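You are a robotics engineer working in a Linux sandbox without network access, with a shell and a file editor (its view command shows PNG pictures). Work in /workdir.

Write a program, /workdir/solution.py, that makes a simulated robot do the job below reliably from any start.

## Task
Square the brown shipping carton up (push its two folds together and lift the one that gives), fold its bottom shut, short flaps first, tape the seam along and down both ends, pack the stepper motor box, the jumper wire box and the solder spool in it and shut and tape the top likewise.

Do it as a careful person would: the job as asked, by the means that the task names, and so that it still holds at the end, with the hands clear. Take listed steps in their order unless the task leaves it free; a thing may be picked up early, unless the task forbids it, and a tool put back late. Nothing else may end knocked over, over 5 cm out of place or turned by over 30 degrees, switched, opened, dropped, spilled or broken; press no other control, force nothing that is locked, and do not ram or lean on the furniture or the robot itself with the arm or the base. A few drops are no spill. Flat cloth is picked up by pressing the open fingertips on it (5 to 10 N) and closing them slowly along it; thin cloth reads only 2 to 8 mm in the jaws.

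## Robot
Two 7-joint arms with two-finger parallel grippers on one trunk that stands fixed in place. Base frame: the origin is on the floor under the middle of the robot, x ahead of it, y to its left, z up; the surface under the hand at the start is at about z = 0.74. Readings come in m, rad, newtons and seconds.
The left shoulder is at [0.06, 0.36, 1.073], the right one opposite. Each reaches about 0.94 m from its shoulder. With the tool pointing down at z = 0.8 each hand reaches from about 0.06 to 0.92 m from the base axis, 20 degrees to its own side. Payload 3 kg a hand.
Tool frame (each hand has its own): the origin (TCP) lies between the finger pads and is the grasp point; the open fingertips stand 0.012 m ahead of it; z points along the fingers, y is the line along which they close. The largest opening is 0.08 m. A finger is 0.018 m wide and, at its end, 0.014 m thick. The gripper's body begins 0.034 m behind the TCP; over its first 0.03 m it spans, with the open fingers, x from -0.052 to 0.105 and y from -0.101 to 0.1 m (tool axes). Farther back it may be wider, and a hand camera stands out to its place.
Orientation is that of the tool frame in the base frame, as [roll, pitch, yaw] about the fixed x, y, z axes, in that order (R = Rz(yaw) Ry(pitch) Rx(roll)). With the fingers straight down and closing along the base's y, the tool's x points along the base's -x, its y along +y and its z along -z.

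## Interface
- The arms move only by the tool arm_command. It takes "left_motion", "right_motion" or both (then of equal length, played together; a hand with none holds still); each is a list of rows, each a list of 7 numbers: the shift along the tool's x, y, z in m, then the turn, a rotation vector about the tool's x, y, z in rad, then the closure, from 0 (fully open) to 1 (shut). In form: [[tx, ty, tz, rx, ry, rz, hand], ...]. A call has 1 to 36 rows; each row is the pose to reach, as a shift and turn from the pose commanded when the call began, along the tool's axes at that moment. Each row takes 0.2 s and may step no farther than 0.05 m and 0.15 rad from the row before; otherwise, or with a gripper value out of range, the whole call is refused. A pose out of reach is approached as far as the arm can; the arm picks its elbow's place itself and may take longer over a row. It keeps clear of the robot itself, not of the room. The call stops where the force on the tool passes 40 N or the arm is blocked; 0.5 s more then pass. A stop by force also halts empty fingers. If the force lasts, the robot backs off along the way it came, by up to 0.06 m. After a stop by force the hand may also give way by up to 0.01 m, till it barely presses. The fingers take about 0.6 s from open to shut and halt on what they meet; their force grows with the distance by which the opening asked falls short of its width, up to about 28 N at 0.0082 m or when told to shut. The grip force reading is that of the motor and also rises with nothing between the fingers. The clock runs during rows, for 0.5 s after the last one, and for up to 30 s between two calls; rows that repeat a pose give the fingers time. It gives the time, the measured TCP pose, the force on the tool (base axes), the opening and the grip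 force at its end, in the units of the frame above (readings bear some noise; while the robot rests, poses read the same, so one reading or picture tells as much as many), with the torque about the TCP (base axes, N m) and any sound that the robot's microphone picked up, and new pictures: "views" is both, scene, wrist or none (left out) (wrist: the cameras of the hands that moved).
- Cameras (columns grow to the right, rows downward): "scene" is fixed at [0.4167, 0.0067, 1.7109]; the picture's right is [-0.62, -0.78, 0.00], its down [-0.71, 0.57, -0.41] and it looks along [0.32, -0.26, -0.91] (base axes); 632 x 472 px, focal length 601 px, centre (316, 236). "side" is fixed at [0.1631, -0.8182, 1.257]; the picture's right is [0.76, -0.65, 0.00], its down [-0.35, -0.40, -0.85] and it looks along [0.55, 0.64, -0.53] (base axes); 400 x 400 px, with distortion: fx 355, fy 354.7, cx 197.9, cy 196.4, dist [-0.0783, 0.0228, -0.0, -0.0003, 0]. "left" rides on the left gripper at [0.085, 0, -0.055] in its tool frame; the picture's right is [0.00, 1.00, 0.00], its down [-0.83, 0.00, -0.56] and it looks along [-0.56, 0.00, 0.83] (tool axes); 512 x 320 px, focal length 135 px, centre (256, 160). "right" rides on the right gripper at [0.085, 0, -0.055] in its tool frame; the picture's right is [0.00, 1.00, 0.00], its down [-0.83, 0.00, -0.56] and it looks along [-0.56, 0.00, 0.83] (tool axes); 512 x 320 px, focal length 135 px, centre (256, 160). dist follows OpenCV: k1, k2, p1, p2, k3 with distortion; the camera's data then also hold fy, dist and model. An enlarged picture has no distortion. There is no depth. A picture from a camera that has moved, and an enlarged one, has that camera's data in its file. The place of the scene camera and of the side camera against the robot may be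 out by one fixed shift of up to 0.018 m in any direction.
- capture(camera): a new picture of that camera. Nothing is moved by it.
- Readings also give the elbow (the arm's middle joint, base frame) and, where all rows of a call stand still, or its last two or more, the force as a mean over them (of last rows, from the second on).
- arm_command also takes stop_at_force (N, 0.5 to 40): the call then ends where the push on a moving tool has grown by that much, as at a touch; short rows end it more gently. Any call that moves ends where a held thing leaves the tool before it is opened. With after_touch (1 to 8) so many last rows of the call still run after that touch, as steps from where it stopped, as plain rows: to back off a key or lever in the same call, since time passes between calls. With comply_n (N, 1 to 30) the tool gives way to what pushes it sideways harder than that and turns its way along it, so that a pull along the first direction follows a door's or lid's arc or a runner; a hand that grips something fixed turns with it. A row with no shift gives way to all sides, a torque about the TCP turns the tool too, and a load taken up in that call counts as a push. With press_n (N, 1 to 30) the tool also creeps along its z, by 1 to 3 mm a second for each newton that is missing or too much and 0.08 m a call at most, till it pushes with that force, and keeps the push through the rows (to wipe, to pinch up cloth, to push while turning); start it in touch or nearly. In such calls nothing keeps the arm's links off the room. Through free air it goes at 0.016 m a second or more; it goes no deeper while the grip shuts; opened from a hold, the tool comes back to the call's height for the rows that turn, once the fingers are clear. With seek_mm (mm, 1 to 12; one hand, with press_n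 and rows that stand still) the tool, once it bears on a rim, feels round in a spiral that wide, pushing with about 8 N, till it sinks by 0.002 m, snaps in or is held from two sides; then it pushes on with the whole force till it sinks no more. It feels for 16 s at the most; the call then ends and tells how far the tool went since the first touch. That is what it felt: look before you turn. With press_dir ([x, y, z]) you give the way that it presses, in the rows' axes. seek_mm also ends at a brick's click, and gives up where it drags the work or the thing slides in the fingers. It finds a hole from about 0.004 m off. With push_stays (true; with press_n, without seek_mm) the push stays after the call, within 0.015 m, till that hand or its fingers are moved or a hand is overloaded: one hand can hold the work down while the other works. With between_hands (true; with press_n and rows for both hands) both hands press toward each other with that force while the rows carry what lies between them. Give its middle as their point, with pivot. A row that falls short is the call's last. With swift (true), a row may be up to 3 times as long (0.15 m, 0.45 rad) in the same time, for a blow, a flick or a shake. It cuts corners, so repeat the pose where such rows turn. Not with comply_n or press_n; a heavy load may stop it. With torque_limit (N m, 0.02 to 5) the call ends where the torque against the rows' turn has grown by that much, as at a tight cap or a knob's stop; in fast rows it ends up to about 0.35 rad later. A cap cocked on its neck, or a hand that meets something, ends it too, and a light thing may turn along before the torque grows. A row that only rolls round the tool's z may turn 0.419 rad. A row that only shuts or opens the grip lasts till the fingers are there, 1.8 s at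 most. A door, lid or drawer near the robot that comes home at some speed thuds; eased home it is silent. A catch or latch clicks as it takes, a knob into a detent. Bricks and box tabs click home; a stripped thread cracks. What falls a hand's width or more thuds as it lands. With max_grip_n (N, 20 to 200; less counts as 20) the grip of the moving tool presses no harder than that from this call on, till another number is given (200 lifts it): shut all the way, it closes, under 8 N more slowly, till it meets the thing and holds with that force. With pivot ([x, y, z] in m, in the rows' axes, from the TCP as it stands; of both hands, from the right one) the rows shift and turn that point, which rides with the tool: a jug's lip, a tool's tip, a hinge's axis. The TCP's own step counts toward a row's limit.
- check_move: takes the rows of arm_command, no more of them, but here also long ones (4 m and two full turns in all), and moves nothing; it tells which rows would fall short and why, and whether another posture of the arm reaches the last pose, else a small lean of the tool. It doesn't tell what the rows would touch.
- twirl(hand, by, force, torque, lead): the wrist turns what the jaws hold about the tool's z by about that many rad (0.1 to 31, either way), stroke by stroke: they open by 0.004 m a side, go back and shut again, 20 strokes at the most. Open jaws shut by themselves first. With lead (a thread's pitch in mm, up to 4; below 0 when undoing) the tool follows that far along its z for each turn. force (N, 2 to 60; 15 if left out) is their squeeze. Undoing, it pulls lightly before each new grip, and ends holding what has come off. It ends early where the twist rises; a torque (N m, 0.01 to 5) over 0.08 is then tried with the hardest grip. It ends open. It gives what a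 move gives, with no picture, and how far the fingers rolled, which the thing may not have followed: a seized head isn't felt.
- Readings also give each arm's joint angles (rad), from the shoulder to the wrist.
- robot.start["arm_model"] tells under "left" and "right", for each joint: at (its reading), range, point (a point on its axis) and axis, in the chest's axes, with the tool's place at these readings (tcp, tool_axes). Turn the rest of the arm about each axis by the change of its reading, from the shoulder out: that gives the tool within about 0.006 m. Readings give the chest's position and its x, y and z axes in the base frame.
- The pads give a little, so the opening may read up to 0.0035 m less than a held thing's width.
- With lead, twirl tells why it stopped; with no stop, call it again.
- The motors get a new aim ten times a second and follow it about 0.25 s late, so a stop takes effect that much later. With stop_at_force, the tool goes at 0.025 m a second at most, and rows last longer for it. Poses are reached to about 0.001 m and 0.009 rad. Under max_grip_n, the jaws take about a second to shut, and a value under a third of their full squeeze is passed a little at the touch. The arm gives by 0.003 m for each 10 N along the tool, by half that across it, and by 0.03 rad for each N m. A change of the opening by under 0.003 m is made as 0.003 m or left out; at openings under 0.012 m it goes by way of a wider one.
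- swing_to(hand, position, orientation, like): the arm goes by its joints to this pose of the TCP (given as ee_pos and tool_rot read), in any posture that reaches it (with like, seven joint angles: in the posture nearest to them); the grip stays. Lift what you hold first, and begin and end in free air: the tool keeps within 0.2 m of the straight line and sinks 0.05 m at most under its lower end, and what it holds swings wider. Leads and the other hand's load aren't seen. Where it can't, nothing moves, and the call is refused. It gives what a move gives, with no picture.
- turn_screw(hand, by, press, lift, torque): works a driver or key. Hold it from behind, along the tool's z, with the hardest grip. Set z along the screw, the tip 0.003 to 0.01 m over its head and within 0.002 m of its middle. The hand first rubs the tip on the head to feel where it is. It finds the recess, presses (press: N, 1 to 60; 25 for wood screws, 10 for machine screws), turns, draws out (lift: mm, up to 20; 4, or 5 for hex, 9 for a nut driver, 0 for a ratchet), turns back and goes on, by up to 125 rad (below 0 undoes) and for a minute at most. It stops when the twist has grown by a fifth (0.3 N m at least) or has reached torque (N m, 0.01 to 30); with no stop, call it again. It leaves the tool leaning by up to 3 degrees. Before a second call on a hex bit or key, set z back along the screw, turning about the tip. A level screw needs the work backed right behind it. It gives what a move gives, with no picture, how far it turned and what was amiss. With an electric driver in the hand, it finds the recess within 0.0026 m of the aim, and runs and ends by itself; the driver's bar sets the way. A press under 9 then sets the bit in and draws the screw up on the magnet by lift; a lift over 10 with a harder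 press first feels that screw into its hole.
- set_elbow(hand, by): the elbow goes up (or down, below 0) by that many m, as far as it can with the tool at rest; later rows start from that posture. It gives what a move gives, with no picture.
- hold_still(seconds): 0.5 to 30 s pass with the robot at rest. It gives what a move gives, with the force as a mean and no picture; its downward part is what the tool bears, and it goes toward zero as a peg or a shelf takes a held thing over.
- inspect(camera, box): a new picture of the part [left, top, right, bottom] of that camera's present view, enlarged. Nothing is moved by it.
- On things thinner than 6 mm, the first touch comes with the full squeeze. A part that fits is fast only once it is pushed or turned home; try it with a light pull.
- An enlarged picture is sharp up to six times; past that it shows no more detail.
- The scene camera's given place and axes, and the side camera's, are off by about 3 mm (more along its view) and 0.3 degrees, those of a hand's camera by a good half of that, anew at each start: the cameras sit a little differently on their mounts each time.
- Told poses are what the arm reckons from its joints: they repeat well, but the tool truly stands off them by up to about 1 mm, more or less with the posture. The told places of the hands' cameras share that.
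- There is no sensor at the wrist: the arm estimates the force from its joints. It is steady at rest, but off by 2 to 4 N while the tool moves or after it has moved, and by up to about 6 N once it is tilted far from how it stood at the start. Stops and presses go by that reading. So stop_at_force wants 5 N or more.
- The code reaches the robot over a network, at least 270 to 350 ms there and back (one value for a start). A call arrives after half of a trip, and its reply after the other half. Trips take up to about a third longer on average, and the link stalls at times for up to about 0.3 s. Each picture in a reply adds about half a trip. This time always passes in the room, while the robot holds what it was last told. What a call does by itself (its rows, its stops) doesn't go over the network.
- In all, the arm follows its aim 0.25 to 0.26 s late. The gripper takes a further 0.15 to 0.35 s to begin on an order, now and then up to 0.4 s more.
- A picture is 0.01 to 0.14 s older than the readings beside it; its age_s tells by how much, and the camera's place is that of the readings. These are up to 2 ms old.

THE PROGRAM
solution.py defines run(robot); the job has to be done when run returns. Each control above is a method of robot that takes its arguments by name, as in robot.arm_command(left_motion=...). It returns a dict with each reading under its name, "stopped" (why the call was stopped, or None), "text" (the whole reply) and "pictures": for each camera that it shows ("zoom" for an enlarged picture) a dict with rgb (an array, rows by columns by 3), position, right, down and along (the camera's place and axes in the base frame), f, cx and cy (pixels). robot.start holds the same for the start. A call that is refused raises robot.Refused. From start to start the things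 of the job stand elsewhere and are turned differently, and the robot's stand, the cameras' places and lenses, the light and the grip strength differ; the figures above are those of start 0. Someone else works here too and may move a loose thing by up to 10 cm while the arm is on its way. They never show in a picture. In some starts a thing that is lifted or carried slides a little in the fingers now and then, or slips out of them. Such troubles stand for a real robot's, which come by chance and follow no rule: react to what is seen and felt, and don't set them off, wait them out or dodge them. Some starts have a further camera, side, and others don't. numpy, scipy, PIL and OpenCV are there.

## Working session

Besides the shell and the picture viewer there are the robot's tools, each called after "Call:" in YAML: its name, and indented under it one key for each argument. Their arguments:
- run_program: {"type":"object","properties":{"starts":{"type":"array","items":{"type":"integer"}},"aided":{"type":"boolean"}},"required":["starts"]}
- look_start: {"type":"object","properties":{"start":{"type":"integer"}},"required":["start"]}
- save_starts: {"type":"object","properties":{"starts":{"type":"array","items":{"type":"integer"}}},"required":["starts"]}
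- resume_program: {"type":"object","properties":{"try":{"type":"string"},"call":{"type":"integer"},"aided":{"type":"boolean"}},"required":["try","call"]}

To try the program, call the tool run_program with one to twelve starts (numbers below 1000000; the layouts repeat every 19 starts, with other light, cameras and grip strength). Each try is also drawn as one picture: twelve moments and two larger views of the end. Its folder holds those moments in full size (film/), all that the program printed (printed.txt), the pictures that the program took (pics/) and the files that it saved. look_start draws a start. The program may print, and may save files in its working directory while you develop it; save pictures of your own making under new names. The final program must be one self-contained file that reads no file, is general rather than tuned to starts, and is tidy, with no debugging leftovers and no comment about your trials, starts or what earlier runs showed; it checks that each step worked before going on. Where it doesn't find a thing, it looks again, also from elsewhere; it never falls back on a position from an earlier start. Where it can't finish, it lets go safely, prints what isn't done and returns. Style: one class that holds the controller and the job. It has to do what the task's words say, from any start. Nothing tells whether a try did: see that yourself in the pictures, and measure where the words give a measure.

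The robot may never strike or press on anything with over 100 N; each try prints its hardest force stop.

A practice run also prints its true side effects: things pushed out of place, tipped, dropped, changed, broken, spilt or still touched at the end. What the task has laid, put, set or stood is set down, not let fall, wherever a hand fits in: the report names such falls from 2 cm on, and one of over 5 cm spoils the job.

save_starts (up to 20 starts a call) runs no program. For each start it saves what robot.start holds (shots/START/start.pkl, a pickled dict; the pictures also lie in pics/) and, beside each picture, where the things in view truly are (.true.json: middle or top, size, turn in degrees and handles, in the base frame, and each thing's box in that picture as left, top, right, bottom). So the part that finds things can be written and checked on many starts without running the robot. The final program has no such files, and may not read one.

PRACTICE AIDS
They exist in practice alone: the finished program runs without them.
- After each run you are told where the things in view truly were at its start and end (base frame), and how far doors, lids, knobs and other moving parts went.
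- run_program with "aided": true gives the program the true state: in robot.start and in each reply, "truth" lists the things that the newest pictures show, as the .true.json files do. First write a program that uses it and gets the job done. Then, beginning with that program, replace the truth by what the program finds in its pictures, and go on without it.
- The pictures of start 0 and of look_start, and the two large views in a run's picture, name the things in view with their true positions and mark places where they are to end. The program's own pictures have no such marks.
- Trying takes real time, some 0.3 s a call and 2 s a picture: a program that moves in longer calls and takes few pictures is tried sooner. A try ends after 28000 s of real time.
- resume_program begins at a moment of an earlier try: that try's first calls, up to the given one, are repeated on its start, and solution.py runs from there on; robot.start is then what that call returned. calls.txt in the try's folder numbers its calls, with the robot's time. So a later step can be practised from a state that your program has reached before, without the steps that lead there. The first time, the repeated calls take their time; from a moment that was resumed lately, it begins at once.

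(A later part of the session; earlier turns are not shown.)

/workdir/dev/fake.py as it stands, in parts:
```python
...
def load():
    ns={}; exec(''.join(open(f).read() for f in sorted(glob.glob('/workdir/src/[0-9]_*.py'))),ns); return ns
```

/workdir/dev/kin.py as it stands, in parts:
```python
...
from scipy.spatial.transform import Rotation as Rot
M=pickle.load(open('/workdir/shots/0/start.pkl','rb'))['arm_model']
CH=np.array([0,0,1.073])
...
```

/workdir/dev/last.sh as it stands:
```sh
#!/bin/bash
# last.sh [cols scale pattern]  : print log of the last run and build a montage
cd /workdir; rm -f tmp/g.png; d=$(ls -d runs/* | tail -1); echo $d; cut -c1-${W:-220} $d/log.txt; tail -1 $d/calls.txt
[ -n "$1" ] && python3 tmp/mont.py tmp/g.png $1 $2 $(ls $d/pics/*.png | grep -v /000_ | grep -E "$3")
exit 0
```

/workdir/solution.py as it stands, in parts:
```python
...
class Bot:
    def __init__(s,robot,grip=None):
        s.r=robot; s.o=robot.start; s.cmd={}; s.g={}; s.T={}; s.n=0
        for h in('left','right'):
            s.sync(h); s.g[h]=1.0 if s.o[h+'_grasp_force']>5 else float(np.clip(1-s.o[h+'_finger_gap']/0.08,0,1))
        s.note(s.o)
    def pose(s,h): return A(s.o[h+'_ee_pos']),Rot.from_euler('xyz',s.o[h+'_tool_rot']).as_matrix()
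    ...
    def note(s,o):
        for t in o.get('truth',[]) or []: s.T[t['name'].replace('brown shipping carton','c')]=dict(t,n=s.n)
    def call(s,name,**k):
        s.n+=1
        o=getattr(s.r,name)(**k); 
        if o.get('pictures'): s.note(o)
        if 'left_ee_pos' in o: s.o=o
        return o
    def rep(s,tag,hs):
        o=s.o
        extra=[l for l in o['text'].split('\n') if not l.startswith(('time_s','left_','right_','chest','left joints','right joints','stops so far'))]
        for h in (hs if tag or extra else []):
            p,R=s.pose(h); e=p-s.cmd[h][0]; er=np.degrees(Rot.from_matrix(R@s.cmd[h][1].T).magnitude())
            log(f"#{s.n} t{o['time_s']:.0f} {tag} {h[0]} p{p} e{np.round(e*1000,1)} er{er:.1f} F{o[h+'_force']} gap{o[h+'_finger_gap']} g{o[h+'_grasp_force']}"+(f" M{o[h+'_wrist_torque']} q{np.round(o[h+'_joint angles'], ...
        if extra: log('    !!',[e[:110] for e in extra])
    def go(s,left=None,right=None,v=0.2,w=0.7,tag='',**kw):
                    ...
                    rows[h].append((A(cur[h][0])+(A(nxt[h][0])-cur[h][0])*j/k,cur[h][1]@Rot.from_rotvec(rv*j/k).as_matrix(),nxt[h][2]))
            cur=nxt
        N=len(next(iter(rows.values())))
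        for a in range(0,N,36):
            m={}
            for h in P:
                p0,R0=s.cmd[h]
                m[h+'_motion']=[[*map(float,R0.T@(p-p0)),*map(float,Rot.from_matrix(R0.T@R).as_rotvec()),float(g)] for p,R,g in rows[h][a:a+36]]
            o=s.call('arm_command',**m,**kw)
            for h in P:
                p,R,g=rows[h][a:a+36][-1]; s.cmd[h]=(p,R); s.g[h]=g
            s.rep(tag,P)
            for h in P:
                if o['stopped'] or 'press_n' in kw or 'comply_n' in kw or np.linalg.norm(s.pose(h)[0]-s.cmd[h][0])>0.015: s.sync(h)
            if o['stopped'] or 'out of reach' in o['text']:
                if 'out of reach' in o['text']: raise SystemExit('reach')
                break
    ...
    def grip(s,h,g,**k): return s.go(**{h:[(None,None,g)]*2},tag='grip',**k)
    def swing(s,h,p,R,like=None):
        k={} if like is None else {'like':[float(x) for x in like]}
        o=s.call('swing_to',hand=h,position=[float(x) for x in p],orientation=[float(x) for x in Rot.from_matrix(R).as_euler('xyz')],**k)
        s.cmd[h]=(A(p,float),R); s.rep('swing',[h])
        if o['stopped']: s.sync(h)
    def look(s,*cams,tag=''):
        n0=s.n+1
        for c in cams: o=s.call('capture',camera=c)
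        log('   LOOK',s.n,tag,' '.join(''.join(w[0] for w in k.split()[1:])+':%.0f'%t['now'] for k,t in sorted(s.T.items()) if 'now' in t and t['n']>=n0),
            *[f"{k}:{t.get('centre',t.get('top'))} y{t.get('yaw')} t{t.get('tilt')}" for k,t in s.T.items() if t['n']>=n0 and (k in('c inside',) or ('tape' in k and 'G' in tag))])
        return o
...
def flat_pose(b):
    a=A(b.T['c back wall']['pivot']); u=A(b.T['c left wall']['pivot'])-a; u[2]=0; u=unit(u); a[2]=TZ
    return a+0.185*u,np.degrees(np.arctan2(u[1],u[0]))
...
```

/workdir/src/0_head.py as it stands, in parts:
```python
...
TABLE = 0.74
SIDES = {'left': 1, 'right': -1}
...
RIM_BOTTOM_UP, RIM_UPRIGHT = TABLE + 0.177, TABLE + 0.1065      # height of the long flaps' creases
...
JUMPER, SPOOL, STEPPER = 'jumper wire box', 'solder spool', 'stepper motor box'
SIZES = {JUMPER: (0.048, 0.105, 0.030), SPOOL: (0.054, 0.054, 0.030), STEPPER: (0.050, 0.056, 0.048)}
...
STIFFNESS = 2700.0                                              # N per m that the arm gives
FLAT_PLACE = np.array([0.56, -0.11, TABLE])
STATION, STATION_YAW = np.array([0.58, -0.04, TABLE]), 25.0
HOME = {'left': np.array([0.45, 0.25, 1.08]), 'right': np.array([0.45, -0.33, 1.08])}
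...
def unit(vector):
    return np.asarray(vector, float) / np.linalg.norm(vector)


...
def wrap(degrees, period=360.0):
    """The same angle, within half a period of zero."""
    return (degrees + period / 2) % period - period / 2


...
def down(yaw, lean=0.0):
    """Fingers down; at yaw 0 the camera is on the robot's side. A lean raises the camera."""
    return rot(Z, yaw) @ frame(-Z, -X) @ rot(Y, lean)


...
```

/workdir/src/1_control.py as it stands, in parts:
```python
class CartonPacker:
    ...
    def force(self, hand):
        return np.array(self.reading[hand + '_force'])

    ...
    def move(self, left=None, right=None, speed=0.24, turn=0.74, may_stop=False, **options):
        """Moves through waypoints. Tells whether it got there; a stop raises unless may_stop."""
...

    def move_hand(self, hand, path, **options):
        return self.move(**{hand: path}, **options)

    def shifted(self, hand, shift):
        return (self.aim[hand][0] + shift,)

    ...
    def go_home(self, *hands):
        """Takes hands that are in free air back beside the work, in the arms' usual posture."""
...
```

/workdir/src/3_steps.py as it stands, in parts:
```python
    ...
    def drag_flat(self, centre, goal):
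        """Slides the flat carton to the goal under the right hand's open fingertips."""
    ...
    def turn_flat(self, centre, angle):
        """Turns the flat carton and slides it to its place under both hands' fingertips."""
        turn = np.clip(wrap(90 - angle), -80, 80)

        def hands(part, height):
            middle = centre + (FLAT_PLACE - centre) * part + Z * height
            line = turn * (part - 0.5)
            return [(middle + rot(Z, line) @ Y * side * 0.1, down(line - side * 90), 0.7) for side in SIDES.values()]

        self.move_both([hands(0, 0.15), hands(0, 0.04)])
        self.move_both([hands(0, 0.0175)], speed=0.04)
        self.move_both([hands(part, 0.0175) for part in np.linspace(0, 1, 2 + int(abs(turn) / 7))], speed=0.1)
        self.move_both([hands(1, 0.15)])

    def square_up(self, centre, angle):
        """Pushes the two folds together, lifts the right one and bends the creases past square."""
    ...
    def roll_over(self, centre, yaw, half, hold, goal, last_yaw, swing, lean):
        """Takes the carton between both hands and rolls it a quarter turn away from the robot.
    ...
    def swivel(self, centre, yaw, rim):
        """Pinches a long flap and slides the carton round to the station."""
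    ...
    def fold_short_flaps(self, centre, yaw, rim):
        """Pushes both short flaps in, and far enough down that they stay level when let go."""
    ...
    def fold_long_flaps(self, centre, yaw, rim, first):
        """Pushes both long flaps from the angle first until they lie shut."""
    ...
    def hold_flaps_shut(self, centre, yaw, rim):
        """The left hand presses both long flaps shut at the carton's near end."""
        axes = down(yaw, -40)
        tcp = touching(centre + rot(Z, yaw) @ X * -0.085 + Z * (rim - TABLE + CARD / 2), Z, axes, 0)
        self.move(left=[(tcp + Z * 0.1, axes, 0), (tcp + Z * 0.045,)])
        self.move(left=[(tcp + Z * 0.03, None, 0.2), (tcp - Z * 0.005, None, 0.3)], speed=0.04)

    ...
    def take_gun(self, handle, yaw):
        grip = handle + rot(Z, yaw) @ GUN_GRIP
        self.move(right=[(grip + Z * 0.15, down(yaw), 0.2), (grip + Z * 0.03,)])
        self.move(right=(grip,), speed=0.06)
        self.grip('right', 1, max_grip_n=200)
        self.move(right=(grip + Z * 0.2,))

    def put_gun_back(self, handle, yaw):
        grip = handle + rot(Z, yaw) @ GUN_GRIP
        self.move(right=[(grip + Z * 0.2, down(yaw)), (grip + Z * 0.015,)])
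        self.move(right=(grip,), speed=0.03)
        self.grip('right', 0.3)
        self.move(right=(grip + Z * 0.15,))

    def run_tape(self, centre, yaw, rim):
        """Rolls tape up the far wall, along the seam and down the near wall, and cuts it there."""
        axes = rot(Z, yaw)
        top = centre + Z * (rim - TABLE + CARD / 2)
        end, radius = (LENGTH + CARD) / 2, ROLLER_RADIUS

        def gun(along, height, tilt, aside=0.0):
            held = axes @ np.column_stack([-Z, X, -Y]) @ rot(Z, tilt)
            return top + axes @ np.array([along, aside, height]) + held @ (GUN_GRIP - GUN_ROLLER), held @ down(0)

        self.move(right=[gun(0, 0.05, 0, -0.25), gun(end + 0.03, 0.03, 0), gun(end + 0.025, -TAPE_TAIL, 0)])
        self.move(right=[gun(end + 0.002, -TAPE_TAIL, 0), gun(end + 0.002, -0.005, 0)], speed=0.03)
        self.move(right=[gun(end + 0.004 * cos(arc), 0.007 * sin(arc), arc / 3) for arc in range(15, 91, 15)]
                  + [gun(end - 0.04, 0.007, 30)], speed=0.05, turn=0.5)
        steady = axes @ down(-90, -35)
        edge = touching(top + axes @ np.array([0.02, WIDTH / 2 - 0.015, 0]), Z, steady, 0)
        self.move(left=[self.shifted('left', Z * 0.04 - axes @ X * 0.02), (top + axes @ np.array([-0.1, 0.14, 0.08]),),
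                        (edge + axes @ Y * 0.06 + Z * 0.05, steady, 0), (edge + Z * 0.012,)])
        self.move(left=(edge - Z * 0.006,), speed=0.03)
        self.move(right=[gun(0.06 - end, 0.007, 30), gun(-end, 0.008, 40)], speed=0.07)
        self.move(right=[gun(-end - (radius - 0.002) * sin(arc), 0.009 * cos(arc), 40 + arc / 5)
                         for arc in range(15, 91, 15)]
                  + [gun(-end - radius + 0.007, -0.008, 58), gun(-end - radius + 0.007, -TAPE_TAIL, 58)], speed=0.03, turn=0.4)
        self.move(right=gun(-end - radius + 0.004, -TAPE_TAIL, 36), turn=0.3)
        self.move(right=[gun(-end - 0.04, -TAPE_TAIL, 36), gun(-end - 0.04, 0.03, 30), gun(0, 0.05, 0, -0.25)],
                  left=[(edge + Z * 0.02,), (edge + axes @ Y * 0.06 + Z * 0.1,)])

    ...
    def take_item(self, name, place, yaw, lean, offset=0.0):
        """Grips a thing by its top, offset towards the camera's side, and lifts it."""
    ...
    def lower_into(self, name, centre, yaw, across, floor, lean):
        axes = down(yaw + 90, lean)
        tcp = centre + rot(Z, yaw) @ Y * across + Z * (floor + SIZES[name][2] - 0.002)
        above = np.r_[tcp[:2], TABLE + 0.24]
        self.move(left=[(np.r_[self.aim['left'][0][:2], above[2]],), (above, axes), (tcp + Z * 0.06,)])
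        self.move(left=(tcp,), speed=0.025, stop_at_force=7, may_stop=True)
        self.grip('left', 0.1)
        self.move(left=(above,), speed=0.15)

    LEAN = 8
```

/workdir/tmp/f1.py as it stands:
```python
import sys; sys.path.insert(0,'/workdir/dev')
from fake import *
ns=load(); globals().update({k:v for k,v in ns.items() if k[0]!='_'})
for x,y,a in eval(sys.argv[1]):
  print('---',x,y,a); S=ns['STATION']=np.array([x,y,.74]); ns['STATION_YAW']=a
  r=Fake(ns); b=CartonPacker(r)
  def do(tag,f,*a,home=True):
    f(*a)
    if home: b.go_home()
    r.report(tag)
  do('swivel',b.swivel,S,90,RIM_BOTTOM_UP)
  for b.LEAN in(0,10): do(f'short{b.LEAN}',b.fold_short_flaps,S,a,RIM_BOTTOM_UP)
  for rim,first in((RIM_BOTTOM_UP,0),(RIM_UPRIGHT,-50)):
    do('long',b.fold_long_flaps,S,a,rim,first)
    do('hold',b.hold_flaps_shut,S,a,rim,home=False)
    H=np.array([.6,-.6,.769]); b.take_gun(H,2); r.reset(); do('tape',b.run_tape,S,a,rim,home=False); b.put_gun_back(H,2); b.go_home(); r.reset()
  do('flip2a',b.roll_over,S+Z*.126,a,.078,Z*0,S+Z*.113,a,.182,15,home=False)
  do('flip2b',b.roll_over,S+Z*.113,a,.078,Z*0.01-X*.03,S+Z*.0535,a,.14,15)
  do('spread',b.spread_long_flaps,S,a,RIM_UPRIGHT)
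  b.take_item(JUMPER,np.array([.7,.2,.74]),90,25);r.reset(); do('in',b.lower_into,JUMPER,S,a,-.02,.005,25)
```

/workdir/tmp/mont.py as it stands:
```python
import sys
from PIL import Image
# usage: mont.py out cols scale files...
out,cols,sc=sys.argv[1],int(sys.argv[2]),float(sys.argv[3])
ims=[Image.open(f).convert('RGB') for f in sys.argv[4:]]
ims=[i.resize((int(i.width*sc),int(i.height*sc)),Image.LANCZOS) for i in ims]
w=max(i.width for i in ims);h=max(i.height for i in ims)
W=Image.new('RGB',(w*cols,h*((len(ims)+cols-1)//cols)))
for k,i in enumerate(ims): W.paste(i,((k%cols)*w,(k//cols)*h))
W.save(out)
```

```bash
cd /workdir/src; python3 - <<'E'
s=open('3_steps.py').read()
s=s.replace("axes = down(yaw, -40)\n","axes = down(yaw, -8)\n").replace("X * -0.085 +","X * -0.09 +")
s=s.replace("""gun(end + 0.004 * cos(arc), 0.007 * sin(arc), arc / 3) for arc in range(15, 91, 15)]
                  + [gun(end - 0.04, 0.007, 30)], speed=0.05, turn=0.5)""","""gun(end + 0.004 * cos(arc), 0.009 * sin(arc), arc / 9) for arc in range(15, 91, 15)]
                  + [gun(end - 0.03, 0.009, 10)], speed=0.04, turn=0.5)""")
s=s.replace("self.move(right=[gun(0.06 - end, 0.007, 30), gun(-end, 0.008, 40)], speed=0.07)","self.move(right=[gun(0.03, 0.007, 25), gun(0.04 - end, 0.007, 35), gun(-end, 0.008, 40)], speed=0.07)")
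s=s.replace("axes = down(yaw + 90, lean)","axes = down(yaw - 90, lean)").replace("LEAN = 8","LEAN = 10")
open('3_steps.py','w').write(s)
E
sed -i 's/np.array(\[.7,.2,.74\]),90,25/np.array([.8,.2,.74]),-110,25/; s/for b.LEAN in(0,10)/for b.LEAN in(10,)/' ../tmp/f1.py; python3 ../tmp/f1.py "[(.58,-.04,22)]"
```

```text
--- 0.58 -0.04 22
swivel     t 16 gap0.140 leaf0.158 | l m0.54 j4 low1.152 | r m0.50 j4 low1.047
short10    t 18 gap0.035 leaf0.096 | l m0.54 j4 low0.961 | r m0.46 j4 low0.961
long       t 18 gap0.031 leaf0.166 | l m0.54 j4 low0.951 | r m0.50 j4 low0.951
hold       t  5 gap0.086 leaf0.329 | l m0.57 j4 low0.997
tape       t 34 gap0.052 leaf0.063 | l m0.51 j4 low0.978 | r m0.32 j4 low0.940
long       t 19 gap0.031 leaf0.105 | l m0.51 j4 low0.874 | r m0.50 j4 low0.874
hold       t  5 gap0.096 leaf0.297 | l m0.55 j4 low0.927
tape       t 34 gap0.052 leaf0.033 | l m0.48 j4 low0.907 | r m0.36 j4 low0.869
flip2a     t 14 gap0.194 leaf0.097 | l m0.27 j5 low0.818 q[ 0.3   0.51  0.11  2.4   2.59  1.35 -1.5 ] | r m0.53 j4 low0.818
flip2b     t 21 gap0.194 leaf0.076 | l m0.34 j5 low0.801 | r m0.50 j4 low0.801
spread     t 16 gap0.043 leaf0.124 | l m0.54 j4 low0.903 | r m0.50 j4 low0.903
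in         t 16 gap0.118 leaf0.007 | l m0.54 j4 low0.834 | r m0.50 j4 low1.152
```

```bash
cd /workdir; cat > dev/tail.py <<'E'


# ======================= development harness =======================
import sys, pickle, traceback
np.set_printoptions(precision=4, suppress=True, linewidth=200)
LOG = open('log.txt', 'w')
def log(*a): print(*a, file=LOG, flush=True)
A = np.array
class Dev(CartonPacker):
    def __init__(s, robot):
        s.T = {}; s.n = RESUME.get('n', 0); s.states = {}; s.pend = None
        super().__init__(robot)
        s.__dict__.update(pickle.loads(RESUME['state']) if RESUME else {})
        s.note(robot.start)
    def note(s, o):
        for t in o.get('truth', []) or []: s.T[t['name'].replace('brown shipping carton', 'c')] = dict(t, n=s.n)
    def save(s):
        s.states[s.n] = pickle.dumps({k: v for k, v in s.__dict__.items() if k not in ('robot', 'reading', 'T', 'n', 'states', 'pend')})
        if s.pend:
            tag, hs, o = s.pend; s.pend = None
            extra = [l[:120] for l in o['text'].split('\n') if l and not l.startswith(('time_s', 'left_', 'right_', 'chest', 'left joints', 'right joints', 'stops so far'))]
            out = f"#{s.n} t{o['time_s']:.0f} {tag}"
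            for h in hs:
                e = np.round((s.pose(h)[0] - s.aim[h][0]) * 1000).astype(int); q = A(o[h + '_joint angles'])
                lo, hi = A(s.robot.start.get('arm_model', LIM)[h]['range']).T if False else LIM
                m = np.minimum(q - lo, hi - q)
                out += f" |{h[0]} e{e.tolist()} F{np.round(o[h + '_force']).astype(int).tolist()}" + (f" gap{o[h + '_finger_gap'] * 1000:.1f}" if o[h + '_grasp_force'] > 5 else '') + (f" LIM q{np.round(q, 2).tolist()}" if m.min() < .15 else '')
            log(out.replace(', ', ','), *extra)
    def call(s, control, **k):
        s.save(); s.n += 1
        try: o = super().call(control, **k)
        except Exception as e:
            log('#', s.n, 'REFUSED', control, str(e)[:300]); raise
        if o.get('pictures'): s.note(o)
        if control in ('arm_command', 'swing_to'):
            tag = [f.name for f in traceback.extract_stack() if f.name not in ('call', 'move', 'move_both', 'move_hand', 'swing', 'grip', '<listcomp>', '<lambda>')][-1]
            s.pend = (tag[:12], [h for h in SIDES if h + '_motion' in k or k.get('hand') == h], o)
        return o
    def finish(s):
        s.save(); pickle.dump(s.states, open('states.pkl', 'wb'))
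    def peek(s, *cams, tag=''):
        n0 = s.n + 1
        for c in cams or ('scene',): s.call('capture', camera=c)
        new = {k: t for k, t in s.T.items() if t['n'] >= n0}
        log('   PEEK', s.n, tag, ' '.join(''.join(w[0] for w in k.split()[1:]) + ':%.0f' % t['now'] for k, t in sorted(new.items()) if 'now' in t),
            *[f"{k[:8]}:{t.get('centre', t.get('top'))} y{t.get('yaw')}" + (f" t{t['tilt']}" if t.get('tilt') else '') for k, t in new.items() if k == 'c inside' or ('I' in tag and k in SIZES) or ('G' in tag and 'tape' in k)])
        return new
    def true_flat(s):
        new = s.peek('scene')
        if not ('c back wall' in new and 'c left wall' in new): new.update(s.peek('right', 'left'))
        a = A(new['c back wall']['pivot']); u = A(new['c left wall']['pivot']) - a; u[2] = 0; u = unit(u); a[2] = TABLE
        log('   flat', a + .185 * u, np.degrees(np.arctan2(u[1], u[0])))
        return a + 0.185 * u, np.degrees(np.arctan2(u[1], u[0]))
    def true_box(s, near, tag=''):
        t = s.peek('scene', tag=tag)['c inside']
        return A([*t['top'][:2], TABLE]), near + wrap(t['yaw'] - near, 180)
    def zoom(s, cam, p, size):
        if cam in SIDES or not hasattr(s, 'cam_' + cam):
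            c = s.call('capture', camera=cam)['pictures'][cam]; setattr(s, 'cam_' + cam, dict(c, rgb=np.zeros(c['rgb'].shape[:2] + (0,))))
        c = getattr(s, 'cam_' + cam)
        d = A(p) - c['position']; z = d @ c['along']; u = c['cx'] + c['f'] * (d @ c['right']) / z; v = c['cy'] + c['f'] * (d @ c['down']) / z; r = c['f'] * size / z / 2
        H, W = c['rgb'].shape[:2]
        return s.call('inspect', camera=cam, box=[int(max(0, u - r)), int(max(0, v - r)), int(min(W, u + r)), int(min(H, v + r))])
LIM = A([[-2.86, -1.73, -2.86, 0.1, -2.86, -0.58, -3.65], [2.86, 1.73, 2.86, 3.04, 2.86, 3.12, 2.08]])
def run(robot):
    b = Dev(robot)
    try: main(b)
    except Exception: log(traceback.format_exc()[-900:])
    finally: b.finish()
E
cat > dev/build.sh <<'E'
#!/bin/bash
# build.sh exp.py [try call] : dev build of solution.py
cd /workdir
python3 - "$@" <<'P'
import sys,glob,pickle
s=''.join(open(f).read() for f in sorted(glob.glob('src/[0-9]_*.py')))
R={}
if len(sys.argv)>2:
    st=pickle.load(open(glob.glob(f'runs/{sys.argv[2]}*/states.pkl')[0],'rb')); n=int(sys.argv[3]); R={'n':n,'state':st[n]}
s+=f'\n\nRESUME={R!r}\n'+open('dev/tail.py').read()+open(sys.argv[1]).read()
open('solution.py','w').write(s); compile(s,'s','exec')
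P
E
chmod +x dev/build.sh; cat > dev/x1.py <<'E'
def main(b):
    b.go_home(); b.peek('scene',tag='I')
    t=b.T[JUMPER]; p=A([*t['centre'][:2],TABLE]); yaw=-110+wrap(t['yaw']-90+110,180)
    b.take_item(JUMPER,p,yaw,0)
    d=A([.80,.21,TABLE+.028]); b.move(left=[(d+Z*.07,down(-110)),(d+Z*.01,)]); b.move(left=(d,),speed=.04); b.grip('left',0); b.move(left=(d+Z*.15,)); b.go_home('left')
    c,a=b.true_flat(); b.drag_flat(c,FLAT_PLACE); b.go_home('right')
    c,a=b.true_flat(); b.turn_flat(c,a+50); b.go_home()
    c,a=b.true_flat(); b.turn_flat(c,a); b.go_home()
    c,a=b.true_flat(); b.square_up(c,a); b.go_home()
    c,a=b.true_box(90); 
    b.roll_over(c+Z*.0785,a-90,.113,Z*.042,STATION+Z*.126,0,.165,0); b.go_home()
    c,a=b.true_box(90); b.swivel(c,a,RIM_BOTTOM_UP); b.go_home('right')
    c,a=b.true_box(STATION_YAW); b.fold_short_flaps(c,a,RIM_BOTTOM_UP); b.go_home()
    c,a=b.true_box(STATION_YAW); b.fold_long_flaps(c,a,RIM_BOTTOM_UP,0); b.go_home()
    c,a=b.true_box(STATION_YAW); b.hold_flaps_shut(c,a,RIM_BOTTOM_UP); b.peek('side')
    H=A([.6,-.601,.769]); b.take_gun(H,2); b.run_tape(c,a,RIM_BOTTOM_UP); b.put_gun_back(H,2); b.go_home()
    b.peek('scene','side',tag='G')
E
sed -i 's/np.array(\[0.58, -0.04, TABLE\]), 25.0/np.array([0.58, -0.04, TABLE]), 22.0/' src/0_head.py; dev/build.sh dev/x1.py
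```

```text
(no output)
```

Call:
run_program:
  starts: [2]
  aided: true

```text
start 2: the program ran to its end; ended at 13 s after 5 calls; force stops 0; side effects: none; picture: runs/030_start2/film.png
truly, at the start (base frame, m): brown shipping carton middle [0.562, -0.084, 0.742], turned -93.0 degrees; stepper motor box middle [0.848, -0.01, 0.764], turned 120.0 degrees; brown shipping carton inside top [0.518, -0.081, 0.818], turned -93.0 degrees; jumper wire box middle [0.636, 0.107, 0.755], turned 81.0 degrees; solder spool middle [0.813, 0.095, 0.755], turned 72.0 degrees; brown shipping carton back wall middle [0.553, -0.233, 0.751], turned to 178.0 degrees (shut 90.0, open 0.0); brown shipping carton right wall middle [0.551, -0.269, 0.744], turned to 2.0 degrees (shut 90.0, open 0.0); brown shipping carton back top flap middle [0.642, -0.238, 0.751], turned to 0.0 degrees (shut 90.0, open 0.0); brown shipping carton back bottom flap middle [0.465, -0.228, 0.751], turned to 0.0 degrees (shut 90.0, open 0.0); brown shipping carton right bottom flap middle [0.467, -0.264, 0.744], turned to -0.0 degrees (shut 90.0, open 0.0); purple resistor block middle [0.712, 0.418, 0.765], turned -90.0 degrees; brown shipping carton front top flap middle [0.651, -0.089, 0.742], turned to 0.0 degrees (shut 90.0, open 0.0); brown shipping carton left wall middle [0.564, -0.049, 0.748], turned to 2.0 degrees (shut 90.0, open 0.0); brown shipping carton front bottom flap middle [0.473, -0.079, 0.742], turned to 0.0 degrees (shut 90.0, open 0.0); brown shipping carton left top flap middle [0.649, -0.053, 0.748], turned to 0.0 degrees (shut 90.0, open 0.0); blue resistor block middle [0.782, 0.418, 0.765], turned -90.0 degrees
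truly, at the end (base frame, m): brown shipping carton middle [0.562, -0.084, 0.742], turned -93.0 degrees; stepper motor box middle [0.848, -0.01, 0.764], turned 120.0 degrees; brown shipping carton inside top [0.518, -0.081, 0.818], turned -93.0 degrees; jumper wire box middle [0.636, 0.107, 0.755], turned 81.0 degrees; solder spool middle [0.813, 0.095, 0.755], turned 72.0 degrees; brown shipping carton left wall middle [0.564, -0.049, 0.748], turned to 2.0 degrees (shut 90.0, open 0.0); brown shipping carton left top flap middle [0.649, -0.053, 0.748], turned to 0.0 degrees (shut 90.0, open 0.0); brown shipping carton left bottom flap middle [0.479, -0.044, 0.748], turned to 0.0 degrees (shut 90.0, open 0.0); brown shipping carton front top flap middle [0.651, -0.089, 0.742], turned to 0.0 degrees (shut 90.0, open 0.0); brown shipping carton front bottom flap middle [0.473, -0.079, 0.742], turned to 0.0 degrees (shut 90.0, open 0.0); purple resistor block middle [0.712, 0.418, 0.765], turned -90.0 degrees; brown shipping carton right bottom flap middle [0.467, -0.264, 0.744], turned to -0.0 degrees (shut 90.0, open 0.0); brown shipping carton back bottom flap middle [0.465, -0.228, 0.751], turned to 0.0 degrees (shut 90.0, open 0.0); brown shipping carton right wall middle [0.551, -0.269, 0.744], turned to 2.0 degrees (shut 90.0, open 0.0); brown shipping carton back wall middle [0.553, -0.233, 0.751], turned to 178.0 degrees (shut 90.0, open 0.0); blue resistor block middle [0.782, 0.418, 0.765], turned -90.0 degrees
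truly, parts that move: brown shipping carton back wall turns from 90 (shut) to 0 (open) degrees: 178 at the start, 178 to 178 on the way, 178 at the end; brown shipping carton right wall turns from 90 (shut) to 0 (open) degrees: 2 at the start, 2 to 2 on the way, 2 at the end; brown shipping carton back top flap turns from 90 (shut) to 0 (open) degrees: 0 at the start, 0 to 0 on the way, 0 at the end; brown shipping carton back bottom flap turns from 90 (shut) to 0 (open) degrees: 0 at the start, 0 to 0 on the way, 0 at the end; brown shipping carton right bottom flap turns from 90 (shut) to 0 (open) degrees: -0 at the start, -0 to -0 on the way, -0 at the end; brown shipping carton front top flap turns from 90 (shut) to 0 (open) degrees: 0 at the start, 0 to 0 on the way, 0 at the end; brown shipping carton left wall turns from 90 (shut) to 0 (open) degrees: 2 at the start, 2 to 2 on the way, 2 at the end; brown shipping carton front bottom flap turns from 90 (shut) to 0 (open) degrees: 0 at the start, 0 to 0 on the way, 0 at the end
```

```bash
cd /workdir; W=150 dev/last.sh | grep -v go_home
```

```text
runs/030_start2
   PEEK 4 I bbf:0 btf:0 bw:178 fbf:0 lbf:0 lw:2 rbf:-0 rw:2 stepper :[0.848, -0.01, 0.764] y120.0 c inside:[0.518, -0.081, 0.818] y-93.0 jumper w:[0.6
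Traceback (most recent call last):
  File "solution.py", line 473, in run
    try: main(b)
         ~~~~^^^
  File "solution.py", line 479, in main
    b.take_item(JUMPER,p,yaw,0)
    ~~~~~~~~~~~^^^^^^^^^^^^^^^^
  File "solution.py", line 389, in take_item
    self.move(left=[(tcp + Z * 0.12, axes, 0), (tcp + Z * 0.03,)])
    ~~~~~~~~~^^^^^^^^^^^^^^^^^^^^^^^^^^^^^^^^^^^^^^^^^^^^^^^^^^^^^
  File "solution.py", line 146, in move
    raise RuntimeError(f'a move was cut short ({trouble})')
RuntimeError: a move was cut short (a pose is out of reach)

#5 t13 take_item |l e[0,0,0] F[0,0,-1] LIM q[1.59,1.6,-1.71,1.96,1.55,1.71,2.07] left hand out of reach, approached as far as the arm can: row 18 (row
5 13.2 s arm_command
```

```bash
cd /workdir; sed -i "s/yaw=-110+wrap(t\['yaw'\]-90+110,180)/yaw=-45+wrap(t['yaw']-90+45,180)/" dev/x1.py; dev/build.sh dev/x1.py
```

```text
(no output)
```

Call:
run_program:
  starts: [2]
  aided: true

```text
start 2: the program ran to its end; ended at 15 s after 8 calls; force stops 0; side effects: none; picture: runs/031_start2/film.png
truly, at the start (base frame, m): brown shipping carton middle [0.562, -0.084, 0.742], turned -93.0 degrees; stepper motor box middle [0.848, -0.01, 0.764], turned 120.0 degrees; brown shipping carton inside top [0.518, -0.081, 0.818], turned -93.0 degrees; jumper wire box middle [0.636, 0.107, 0.755], turned 81.0 degrees; solder spool middle [0.813, 0.095, 0.755], turned 72.0 degrees; brown shipping carton back wall middle [0.553, -0.233, 0.751], turned to 178.0 degrees (shut 90.0, open 0.0); brown shipping carton right wall middle [0.551, -0.269, 0.744], turned to 2.0 degrees (shut 90.0, open 0.0); brown shipping carton back top flap middle [0.642, -0.238, 0.751], turned to 0.0 degrees (shut 90.0, open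 0.0); brown shipping carton back bottom flap middle [0.465, -0.228, 0.751], turned to 0.0 degrees (shut 90.0, open 0.0); brown shipping carton right bottom flap middle [0.467, -0.264, 0.744], turned to -0.0 degrees (shut 90.0, open 0.0); purple resistor block middle [0.712, 0.418, 0.765], turned -90.0 degrees; brown shipping carton front top flap middle [0.651, -0.089, 0.742], turned to 0.0 degrees (shut 90.0, open 0.0); brown shipping carton left wall middle [0.564, -0.049, 0.748], turned to 2.0 degrees (shut 90.0, open 0.0); brown shipping carton front bottom flap middle [0.473, -0.079, 0.742], turned to 0.0 degrees (shut 90.0, open 0.0); brown shipping carton left top flap middle [0.649, -0.053, 0.748], turned to 0.0 degrees (shut 90.0, open 0.0); blue resistor block middle [0.782, 0.418, 0.765], turned -90.0 degrees
truly, at the end (base frame, m): brown shipping carton middle [0.562, -0.084, 0.742], turned -93.0 degrees; stepper motor box middle [0.848, -0.01, 0.764], turned 120.0 degrees; brown shipping carton inside top [0.518, -0.081, 0.818], turned -93.0 degrees; jumper wire box middle [0.637, 0.107, 0.755], turned 81.0 degrees; solder spool middle [0.813, 0.095, 0.755], turned 72.0 degrees; brown shipping carton left top flap middle [0.649, -0.053, 0.748], turned to 0.0 degrees (shut 90.0, open 0.0); brown shipping carton left wall middle [0.564, -0.049, 0.748], turned to 2.0 degrees (shut 90.0, open 0.0); brown shipping carton front top flap middle [0.651, -0.089, 0.742], turned to 0.0 degrees (shut 90.0, open 0.0); brown shipping carton left bottom flap middle [0.479, -0.044, 0.748], turned to 0.0 degrees (shut 90.0, open 0.0); brown shipping carton front bottom flap middle [0.473, -0.079, 0.742], turned to 0.0 degrees (shut 90.0, open 0.0); purple resistor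 block middle [0.712, 0.418, 0.765], turned -90.0 degrees; brown shipping carton right bottom flap middle [0.467, -0.264, 0.744], turned to -0.0 degrees (shut 90.0, open 0.0); brown shipping carton back bottom flap middle [0.465, -0.228, 0.751], turned to 0.0 degrees (shut 90.0, open 0.0); blue resistor block middle [0.782, 0.418, 0.765], turned -90.0 degrees; brown shipping carton right wall middle [0.551, -0.269, 0.744], turned to 2.0 degrees (shut 90.0, open 0.0); brown shipping carton back top flap middle [0.642, -0.238, 0.751], turned to 0.0 degrees (shut 90.0, open 0.0)
truly, parts that move: brown shipping carton back wall turns from 90 (shut) to 0 (open) degrees: 178 at the start, 178 to 178 on the way, 178 at the end; brown shipping carton right wall turns from 90 (shut) to 0 (open) degrees: 2 at the start, 2 to 2 on the way, 2 at the end; brown shipping carton back top flap turns from 90 (shut) to 0 (open) degrees: 0 at the start, 0 to 0 on the way, 0 at the end; brown shipping carton back bottom flap turns from 90 (shut) to 0 (open) degrees: 0 at the start, 0 to 0 on the way, 0 at the end; brown shipping carton right bottom flap turns from 90 (shut) to 0 (open) degrees: -0 at the start, -0 to -0 on the way, -0 at the end; brown shipping carton front top flap turns from 90 (shut) to 0 (open) degrees: 0 at the start, 0 to 0 on the way, 0 at the end; brown shipping carton left wall turns from 90 (shut) to 0 (open) degrees: 2 at the start, 2 to 2 on the way, 2 at the end; brown shipping carton front bottom flap turns from 90 (shut) to 0 (open) degrees: 0 at the start, 0 to 0 on the way, 0 at the end
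```

```bash
cd /workdir; W=150 dev/last.sh | grep -v go_home
```

```text
runs/031_start2
   PEEK 4 I bbf:0 btf:0 bw:178 fbf:0 lbf:0 lw:2 rbf:-0 rw:2 stepper :[0.848, -0.01, 0.764] y120.0 c inside:[0.518, -0.081, 0.818] y-93.0 jumper w:[0.6
#5 t10 take_item |l e[0,0,1] F[0,0,1]
#6 t11 take_item |l e[0,0,0] F[0,0,1]
#7 t14 take_item |l e[0,1,0] F[0,0,1] gap47.0
Traceback (most recent call last):
  File "solution.py", line 473, in run
    try: main(b)
         ~~~~^^^
  File "solution.py", line 479, in main
    b.take_item(JUMPER,p,yaw,0)
    ~~~~~~~~~~~^^^^^^^^^^^^^^^^
  File "solution.py", line 392, in take_item
    self.move(left=(tcp + Z * 0.07,))
    ~~~~~~~~~^^^^^^^^^^^^^^^^^^^^^^^^
  File "solution.py", line 146, in move
    raise RuntimeError(f'a move was cut short ({trouble})')
RuntimeError: a move was cut short (stopped in row 2 (left hand): the held thing left the tool; the commanded pose is now the measured one)

#8 t15 take_item |l e[0,0,0] F[0,0,-2] stopped in row 2 (left hand): the held thing left the tool; the commanded pose is now the measured one
8 15.1 s arm_command
```

```bash
cd /workdir; cat > dev/x2.py <<'E'
def main(b):
    b.move(left=b.shifted('left',Z*.05),speed=.05,may_stop=True); b.peek('left',tag='I')
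    b.move(left=b.shifted('left',Z*.05),may_stop=True); b.peek('left',tag='I')
    b.move(left=b.shifted('left',-Z*.1),speed=.1,may_stop=True); b.grip('left',0); b.move(left=b.shifted('left',Z*.1))
    for name,lean,depth in((JUMPER,0,.002),(JUMPER,0,.002),(JUMPER,25,.002),(SPOOL,25,.002),(STEPPER,0,.002)):
        b.peek('left','scene',tag='I'); t=b.T[name]; p=A([*t['centre'][:2],TABLE]); yaw=-60+wrap(t['yaw']-(90 if name==JUMPER else 0)+60,180) if name!=SPOOL else -100
        tcp=p+Z*(SIZES[name][2]-depth)
        b.move(left=[(tcp+Z*.1,down(yaw,lean),0),(tcp+Z*.03,)]); b.move(left=(tcp,),speed=.06); b.grip('left',1,max_grip_n=20); b.call('hold_still',seconds=1)
        log('   rest',b.force('left'))
        b.move(left=(tcp+Z*.07,),may_stop=True); b.call('hold_still',seconds=1); log('   lifted',name,b.force('left')); b.peek('left',tag='I')
        b.move(left=(tcp+Z*.001,),speed=.1,may_stop=True); b.grip('left',0); b.move(left=(tcp+Z*.1,))
E
dev/build.sh dev/x2.py 031 7
```

```text
(no output)
```

Call:
resume_program:
  try: "031_start2"
  call: 7
  aided: true

```text
start 2: the program ran to its end; ended at 77 s after 46 calls; force stops 1, the hardest at 45 N; side effects: none; picture: runs/032_start2/film.png
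truly, at the start (base frame, m): brown shipping carton middle [0.562, -0.084, 0.742], turned -93.0 degrees; stepper motor box middle [0.848, -0.01, 0.764], turned 120.0 degrees; brown shipping carton inside top [0.518, -0.081, 0.818], turned -93.0 degrees; jumper wire box middle [0.636, 0.107, 0.755], turned 81.0 degrees; solder spool middle [0.813, 0.095, 0.755], turned 72.0 degrees; brown shipping carton back wall middle [0.553, -0.233, 0.751], turned to 178.0 degrees (shut 90.0, open 0.0); brown shipping carton right wall middle [0.551, -0.269, 0.744], turned to 2.0 degrees (shut 90.0, open 0.0); brown shipping carton back top flap middle [0.642, -0.238, 0.751], turned to 0.0 degrees (shut 90.0, open 0.0); brown shipping carton back bottom flap middle [0.465, -0.228, 0.751], turned to 0.0 degrees (shut 90.0, open 0.0); brown shipping carton right bottom flap middle [0.467, -0.264, 0.744], turned to -0.0 degrees (shut 90.0, open 0.0); purple resistor block middle [0.712, 0.418, 0.765], turned -90.0 degrees; brown shipping carton front top flap middle [0.651, -0.089, 0.742], turned to 0.0 degrees (shut 90.0, open 0.0); brown shipping carton left wall middle [0.564, -0.049, 0.748], turned to 2.0 degrees (shut 90.0, open 0.0); brown shipping carton front bottom flap middle [0.473, -0.079, 0.742], turned to 0.0 degrees (shut 90.0, open 0.0); brown shipping carton left top flap middle [0.649, -0.053, 0.748], turned to 0.0 degrees (shut 90.0, open 0.0); blue resistor block middle [0.782, 0.418, 0.765], turned -90.0 degrees
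truly, at the end (base frame, m): brown shipping carton middle [0.562, -0.084, 0.742], turned -93.0 degrees; stepper motor box middle [0.848, -0.01, 0.764], turned 120.0 degrees; brown shipping carton inside top [0.518, -0.081, 0.818], turned -93.0 degrees; jumper wire box middle [0.639, 0.105, 0.755], turned 81.0 degrees; solder spool middle [0.813, 0.095, 0.755], turned 72.0 degrees; brown shipping carton left top flap middle [0.649, -0.053, 0.748], turned to 0.0 degrees (shut 90.0, open 0.0); brown shipping carton front top flap middle [0.651, -0.089, 0.742], turned to 0.0 degrees (shut 90.0, open 0.0); brown shipping carton left wall middle [0.564, -0.049, 0.748], turned to 2.0 degrees (shut 90.0, open 0.0); blue resistor block middle [0.782, 0.418, 0.765], turned -90.0 degrees; purple resistor block middle [0.712, 0.418, 0.765], turned -90.0 degrees; brown shipping carton left bottom flap middle [0.479, -0.044, 0.748], turned to 0.0 degrees (shut 90.0, open 0.0); brown shipping carton right bottom flap middle [0.467, -0.264, 0.744], turned to -0.0 degrees (shut 90.0, open 0.0); brown shipping carton back bottom flap middle [0.465, -0.228, 0.751], turned to 0.0 degrees (shut 90.0, open 0.0); brown shipping carton right wall middle [0.551, -0.269, 0.744], turned to 2.0 degrees (shut 90.0, open 0.0); brown shipping carton back wall middle [0.553, -0.233, 0.751], turned to 178.0 degrees (shut 90.0, open 0.0); brown shipping carton front bottom flap middle [0.473, -0.079, 0.742], turned to 0.0 degrees (shut 90.0, open 0.0)
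truly, parts that move: brown shipping carton back wall turns from 90 (shut) to 0 (open) degrees: 178 at the start, 178 to 178 on the way, 178 at the end; brown shipping carton right wall turns from 90 (shut) to 0 (open) degrees: 2 at the start, 2 to 2 on the way, 2 at the end; brown shipping carton back top flap turns from 90 (shut) to 0 (open) degrees: 0 at the start, 0 to 0 on the way, 0 at the end; brown shipping carton back bottom flap turns from 90 (shut) to 0 (open) degrees: 0 at the start, 0 to 0 on the way, 0 at the end; brown shipping carton right bottom flap turns from 90 (shut) to 0 (open) degrees: -0 at the start, -0 to -0 on the way, -0 at the end; brown shipping carton front top flap turns from 90 (shut) to 0 (open) degrees: 0 at the start, 0 to 0 on the way, 0 at the end; brown shipping carton left wall turns from 90 (shut) to 0 (open) degrees: 2 at the start, 2 to 2 on the way, 2 at the end; brown shipping carton front bottom flap turns from 90 (shut) to 0 (open) degrees: 0 at the start, 0 to 0 on the way, 0 at the end
```

```bash
cd /workdir; W=250 dev/last.sh | grep -E 'gap|stopped|rest|lifted|Error|jumper' | sed 's/PEEK.* jumper/jumper/' | cut -c1-130
```

```text
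#8 t15 main |l e[0,0,0] F[0,0,-2] stopped in row 4 (left hand): the held thing left the tool; the commanded pose is now the measur
   jumper w:[0.636, 0.107, 0.755] y81.0 solder s:[0.813, 0.095, 0.755] y72.0
   jumper w:[0.636, 0.107, 0.755] y81.0 solder s:[0.813, 0.095, 0.755] y72.0
#12 t19 main |l e[0,0,0] F[-2,1,5] stopped in row 5 (left hand): the force on the tool passed its limit at 45 N (the readings are 
   jumper w:[0.639, 0.106, 0.755] y81.0 solder s:[0.813, 0.095, 0.755] y72.0
#19 t30 main |l e[-1,-1,-1] F[-1,0,0] gap47.0
   rest [-0.4 -0.5 -0.4]
#21 t33 main |l e[-2,-1,-2] F[0,1,-2] gap47.0
   lifted jumper wire box [-0.7  1.1 -1.1]
   jumper w:[0.639, 0.105, 0.825] y81.0 solder s:[0.813, 0.095, 0.755] y72.0
#24 t36 main |l e[-1,-1,-1] F[0,0,-1] gap47.0
   jumper w:[0.639, 0.105, 0.755] y81.0 solder s:[0.813, 0.095, 0.755] y72.0
#31 t46 main |l e[-1,-1,-1] F[0,0,0] gap47.0
   rest [-0.8  0.   0.3]
#33 t49 main |l e[-1,0,-2] F[0,0,-1] gap47.0
   lifted jumper wire box [-0.4 -0.1 -1.4]
   jumper w:[0.639, 0.105, 0.825] y81.0 solder s:[0.813, 0.095, 0.755] y72.0
#36 t53 main |l e[-1,-1,-1] F[-1,0,-1] gap47.0
   jumper w:[0.639, 0.105, 0.755] y81.0 solder s:[0.813, 0.095, 0.755] y72.0
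#43 t63 main |l e[-1,0,-1] F[-2,0,0] gap47.4
   rest [-1.5  0.6  1.2]
#45 t66 main |l e[-2,-1,-2] F[0,-1,-1] gap47.4
   lifted jumper wire box [ 0.6 -0.9 -0.5]
   jumper w:[0.638, 0.104, 0.825] y81.0 solder s:[0.813, 0.095, 0.755] y72.0
#48 t70 main |l e[-1,0,-2] F[0,0,-1] gap47.4
   jumper w:[0.639, 0.105, 0.755] y81.0 solder s:[0.813, 0.095, 0.755] y72.0
    raise RuntimeError(f'a move was cut short ({trouble})')
RuntimeError: a move was cut short (a pose is out of reach)
```

```bash
cd /workdir
python3 - <<'E'
s=open('/workdir/dev/x1.py').read()
s=s.replace("b.take_item(JUMPER,p,yaw,0)\n","b.move(left=[(p+Z*.12,down(yaw),0),(p+Z*.045,)]); b.move(left=(p+Z*.017,),speed=.05); b.grip('left',1,max_grip_n=20); b.move(left=(p+Z*.08,)); b.peek('left',tag='I')\n")
s=s.replace("TABLE+.028","TABLE+.018").replace("b.move(left=(d,),speed=.04)","b.peek('left',tag='I'); b.move(left=(d,),speed=.04,stop_at_force=6,may_stop=True)").replace("(d+Z*.01,)","(d+Z*.03,)")
open('/workdir/dev/x1.py','w').write(s)
E
sed -i 's/FLAT_PLACE = np.array(\[0.56, -0.11/FLAT_PLACE = np.array([0.56, -0.085/' src/0_head.py; dev/build.sh dev/x1.py
```

```text
(no output)
```

Call:
run_program:
  starts: [2]
  aided: true

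```text
start 2: the program ran to its end; ended at 48 s after 26 calls; force stops 1, the hardest at 40 N; side effects: spares carton back is still touched; spares carton left bottom is still touched; spares carton back top is still touched; picture: runs/033_start2/film.png
truly, at the start (base frame, m): brown shipping carton middle [0.562, -0.084, 0.742], turned -93.0 degrees; stepper motor box middle [0.848, -0.01, 0.764], turned 120.0 degrees; brown shipping carton inside top [0.518, -0.081, 0.818], turned -93.0 degrees; jumper wire box middle [0.636, 0.107, 0.755], turned 81.0 degrees; solder spool middle [0.813, 0.095, 0.755], turned 72.0 degrees; brown shipping carton back wall middle [0.553, -0.233, 0.751], turned to 178.0 degrees (shut 90.0, open 0.0); brown shipping carton right wall middle [0.551, -0.269, 0.744], turned to 2.0 degrees (shut 90.0, open 0.0); brown shipping carton back top flap middle [0.642, -0.238, 0.751], turned to 0.0 degrees (shut 90.0, open 0.0); brown shipping carton back bottom flap middle [0.465, -0.228, 0.751], turned to 0.0 degrees (shut 90.0, open 0.0); brown shipping carton right bottom flap middle [0.467, -0.264, 0.744], turned to -0.0 degrees (shut 90.0, open 0.0); purple resistor block middle [0.712, 0.418, 0.765], turned -90.0 degrees; brown shipping carton front top flap middle [0.651, -0.089, 0.742], turned to 0.0 degrees (shut 90.0, open 0.0); brown shipping carton left wall middle [0.564, -0.049, 0.748], turned to 2.0 degrees (shut 90.0, open 0.0); brown shipping carton front bottom flap middle [0.473, -0.079, 0.742], turned to 0.0 degrees (shut 90.0, open 0.0); brown shipping carton left top flap middle [0.649, -0.053, 0.748], turned to 0.0 degrees (shut 90.0, open 0.0); blue resistor block middle [0.782, 0.418,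 0.765], turned -90.0 degrees
truly, at the end (base frame, m): stepper motor box middle [0.848, -0.01, 0.764], turned 120.0 degrees; brown shipping carton inside top [0.522, -0.01, 0.819], turned -94.0 degrees; jumper wire box middle [0.8, 0.21, 0.755], turned -20.0 degrees; solder spool middle [0.813, 0.095, 0.755], turned 72.0 degrees; brown shipping carton left bottom flap middle [0.484, 0.027, 0.748], turned to 0.4 degrees (shut 90.0, open 0.0); brown shipping carton back top flap middle [0.645, -0.168, 0.751], turned to 0.4 degrees (shut 90.0, open 0.0); brown shipping carton back wall middle [0.557, -0.163, 0.751], turned to 178.0 degrees (shut 90.0, open 0.0); brown shipping carton left wall middle [0.569, 0.022, 0.748], turned to 2.0 degrees (shut 90.0, open 0.0); brown shipping carton front bottom flap middle [0.478, -0.007, 0.742], turned to -0.0 degrees (shut 90.0, open 0.0); brown shipping carton right wall middle [0.554, -0.198, 0.744], turned to 2.0 degrees (shut 90.0, open 0.0); brown shipping carton left top flap middle [0.653, 0.016, 0.748], turned to 0.0 degrees (shut 90.0, open 0.0); brown shipping carton right bottom flap middle [0.47, -0.192, 0.744], turned to -0.0 degrees (shut 90.0, open 0.0); brown shipping carton front top flap middle [0.655, -0.019, 0.742], turned to 0.0 degrees (shut 90.0, open 0.0); brown shipping carton back bottom flap middle [0.468, -0.157, 0.751], turned to 0.0 degrees (shut 90.0, open 0.0); leaflet middle [1.01, -0.223, 0.873], turned -90.0 degrees; red tape gun middle [0.693, -0.579, 0.769], turned 2.0 degrees
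truly, parts that move: brown shipping carton back wall turns from 90 (shut) to 0 (open) degrees: 178 at the start, 178 to 178 on the way, 178 at the end; brown shipping carton right wall turns from 90 (shut) to 0 (open) degrees: 2 at the start, 2 to 2 on the way, 2 at the end; brown shipping carton back top flap turns from 90 (shut) to 0 (open) degrees: 0 at the start, 0 to 0.4 on the way, 0.4 at the end; brown shipping carton back bottom flap turns from 90 (shut) to 0 (open) degrees: 0 at the start, 0 to 0 on the way, 0 at the end; brown shipping carton right bottom flap turns from 90 (shut) to 0 (open) degrees: -0 at the start, -0 to -0 on the way, -0 at the end; brown shipping carton front top flap turns from 90 (shut) to 0 (open) degrees: 0 at the start, 0 to 0 on the way, 0 at the end; brown shipping carton left wall turns from 90 (shut) to 0 (open) degrees: 2 at the start, 2 to 2 on the way, 2 at the end; brown shipping carton front bottom flap turns from 90 (shut) to 0 (open) degrees: 0 at the start, 0 to 0 on the way, -0 at the end
```

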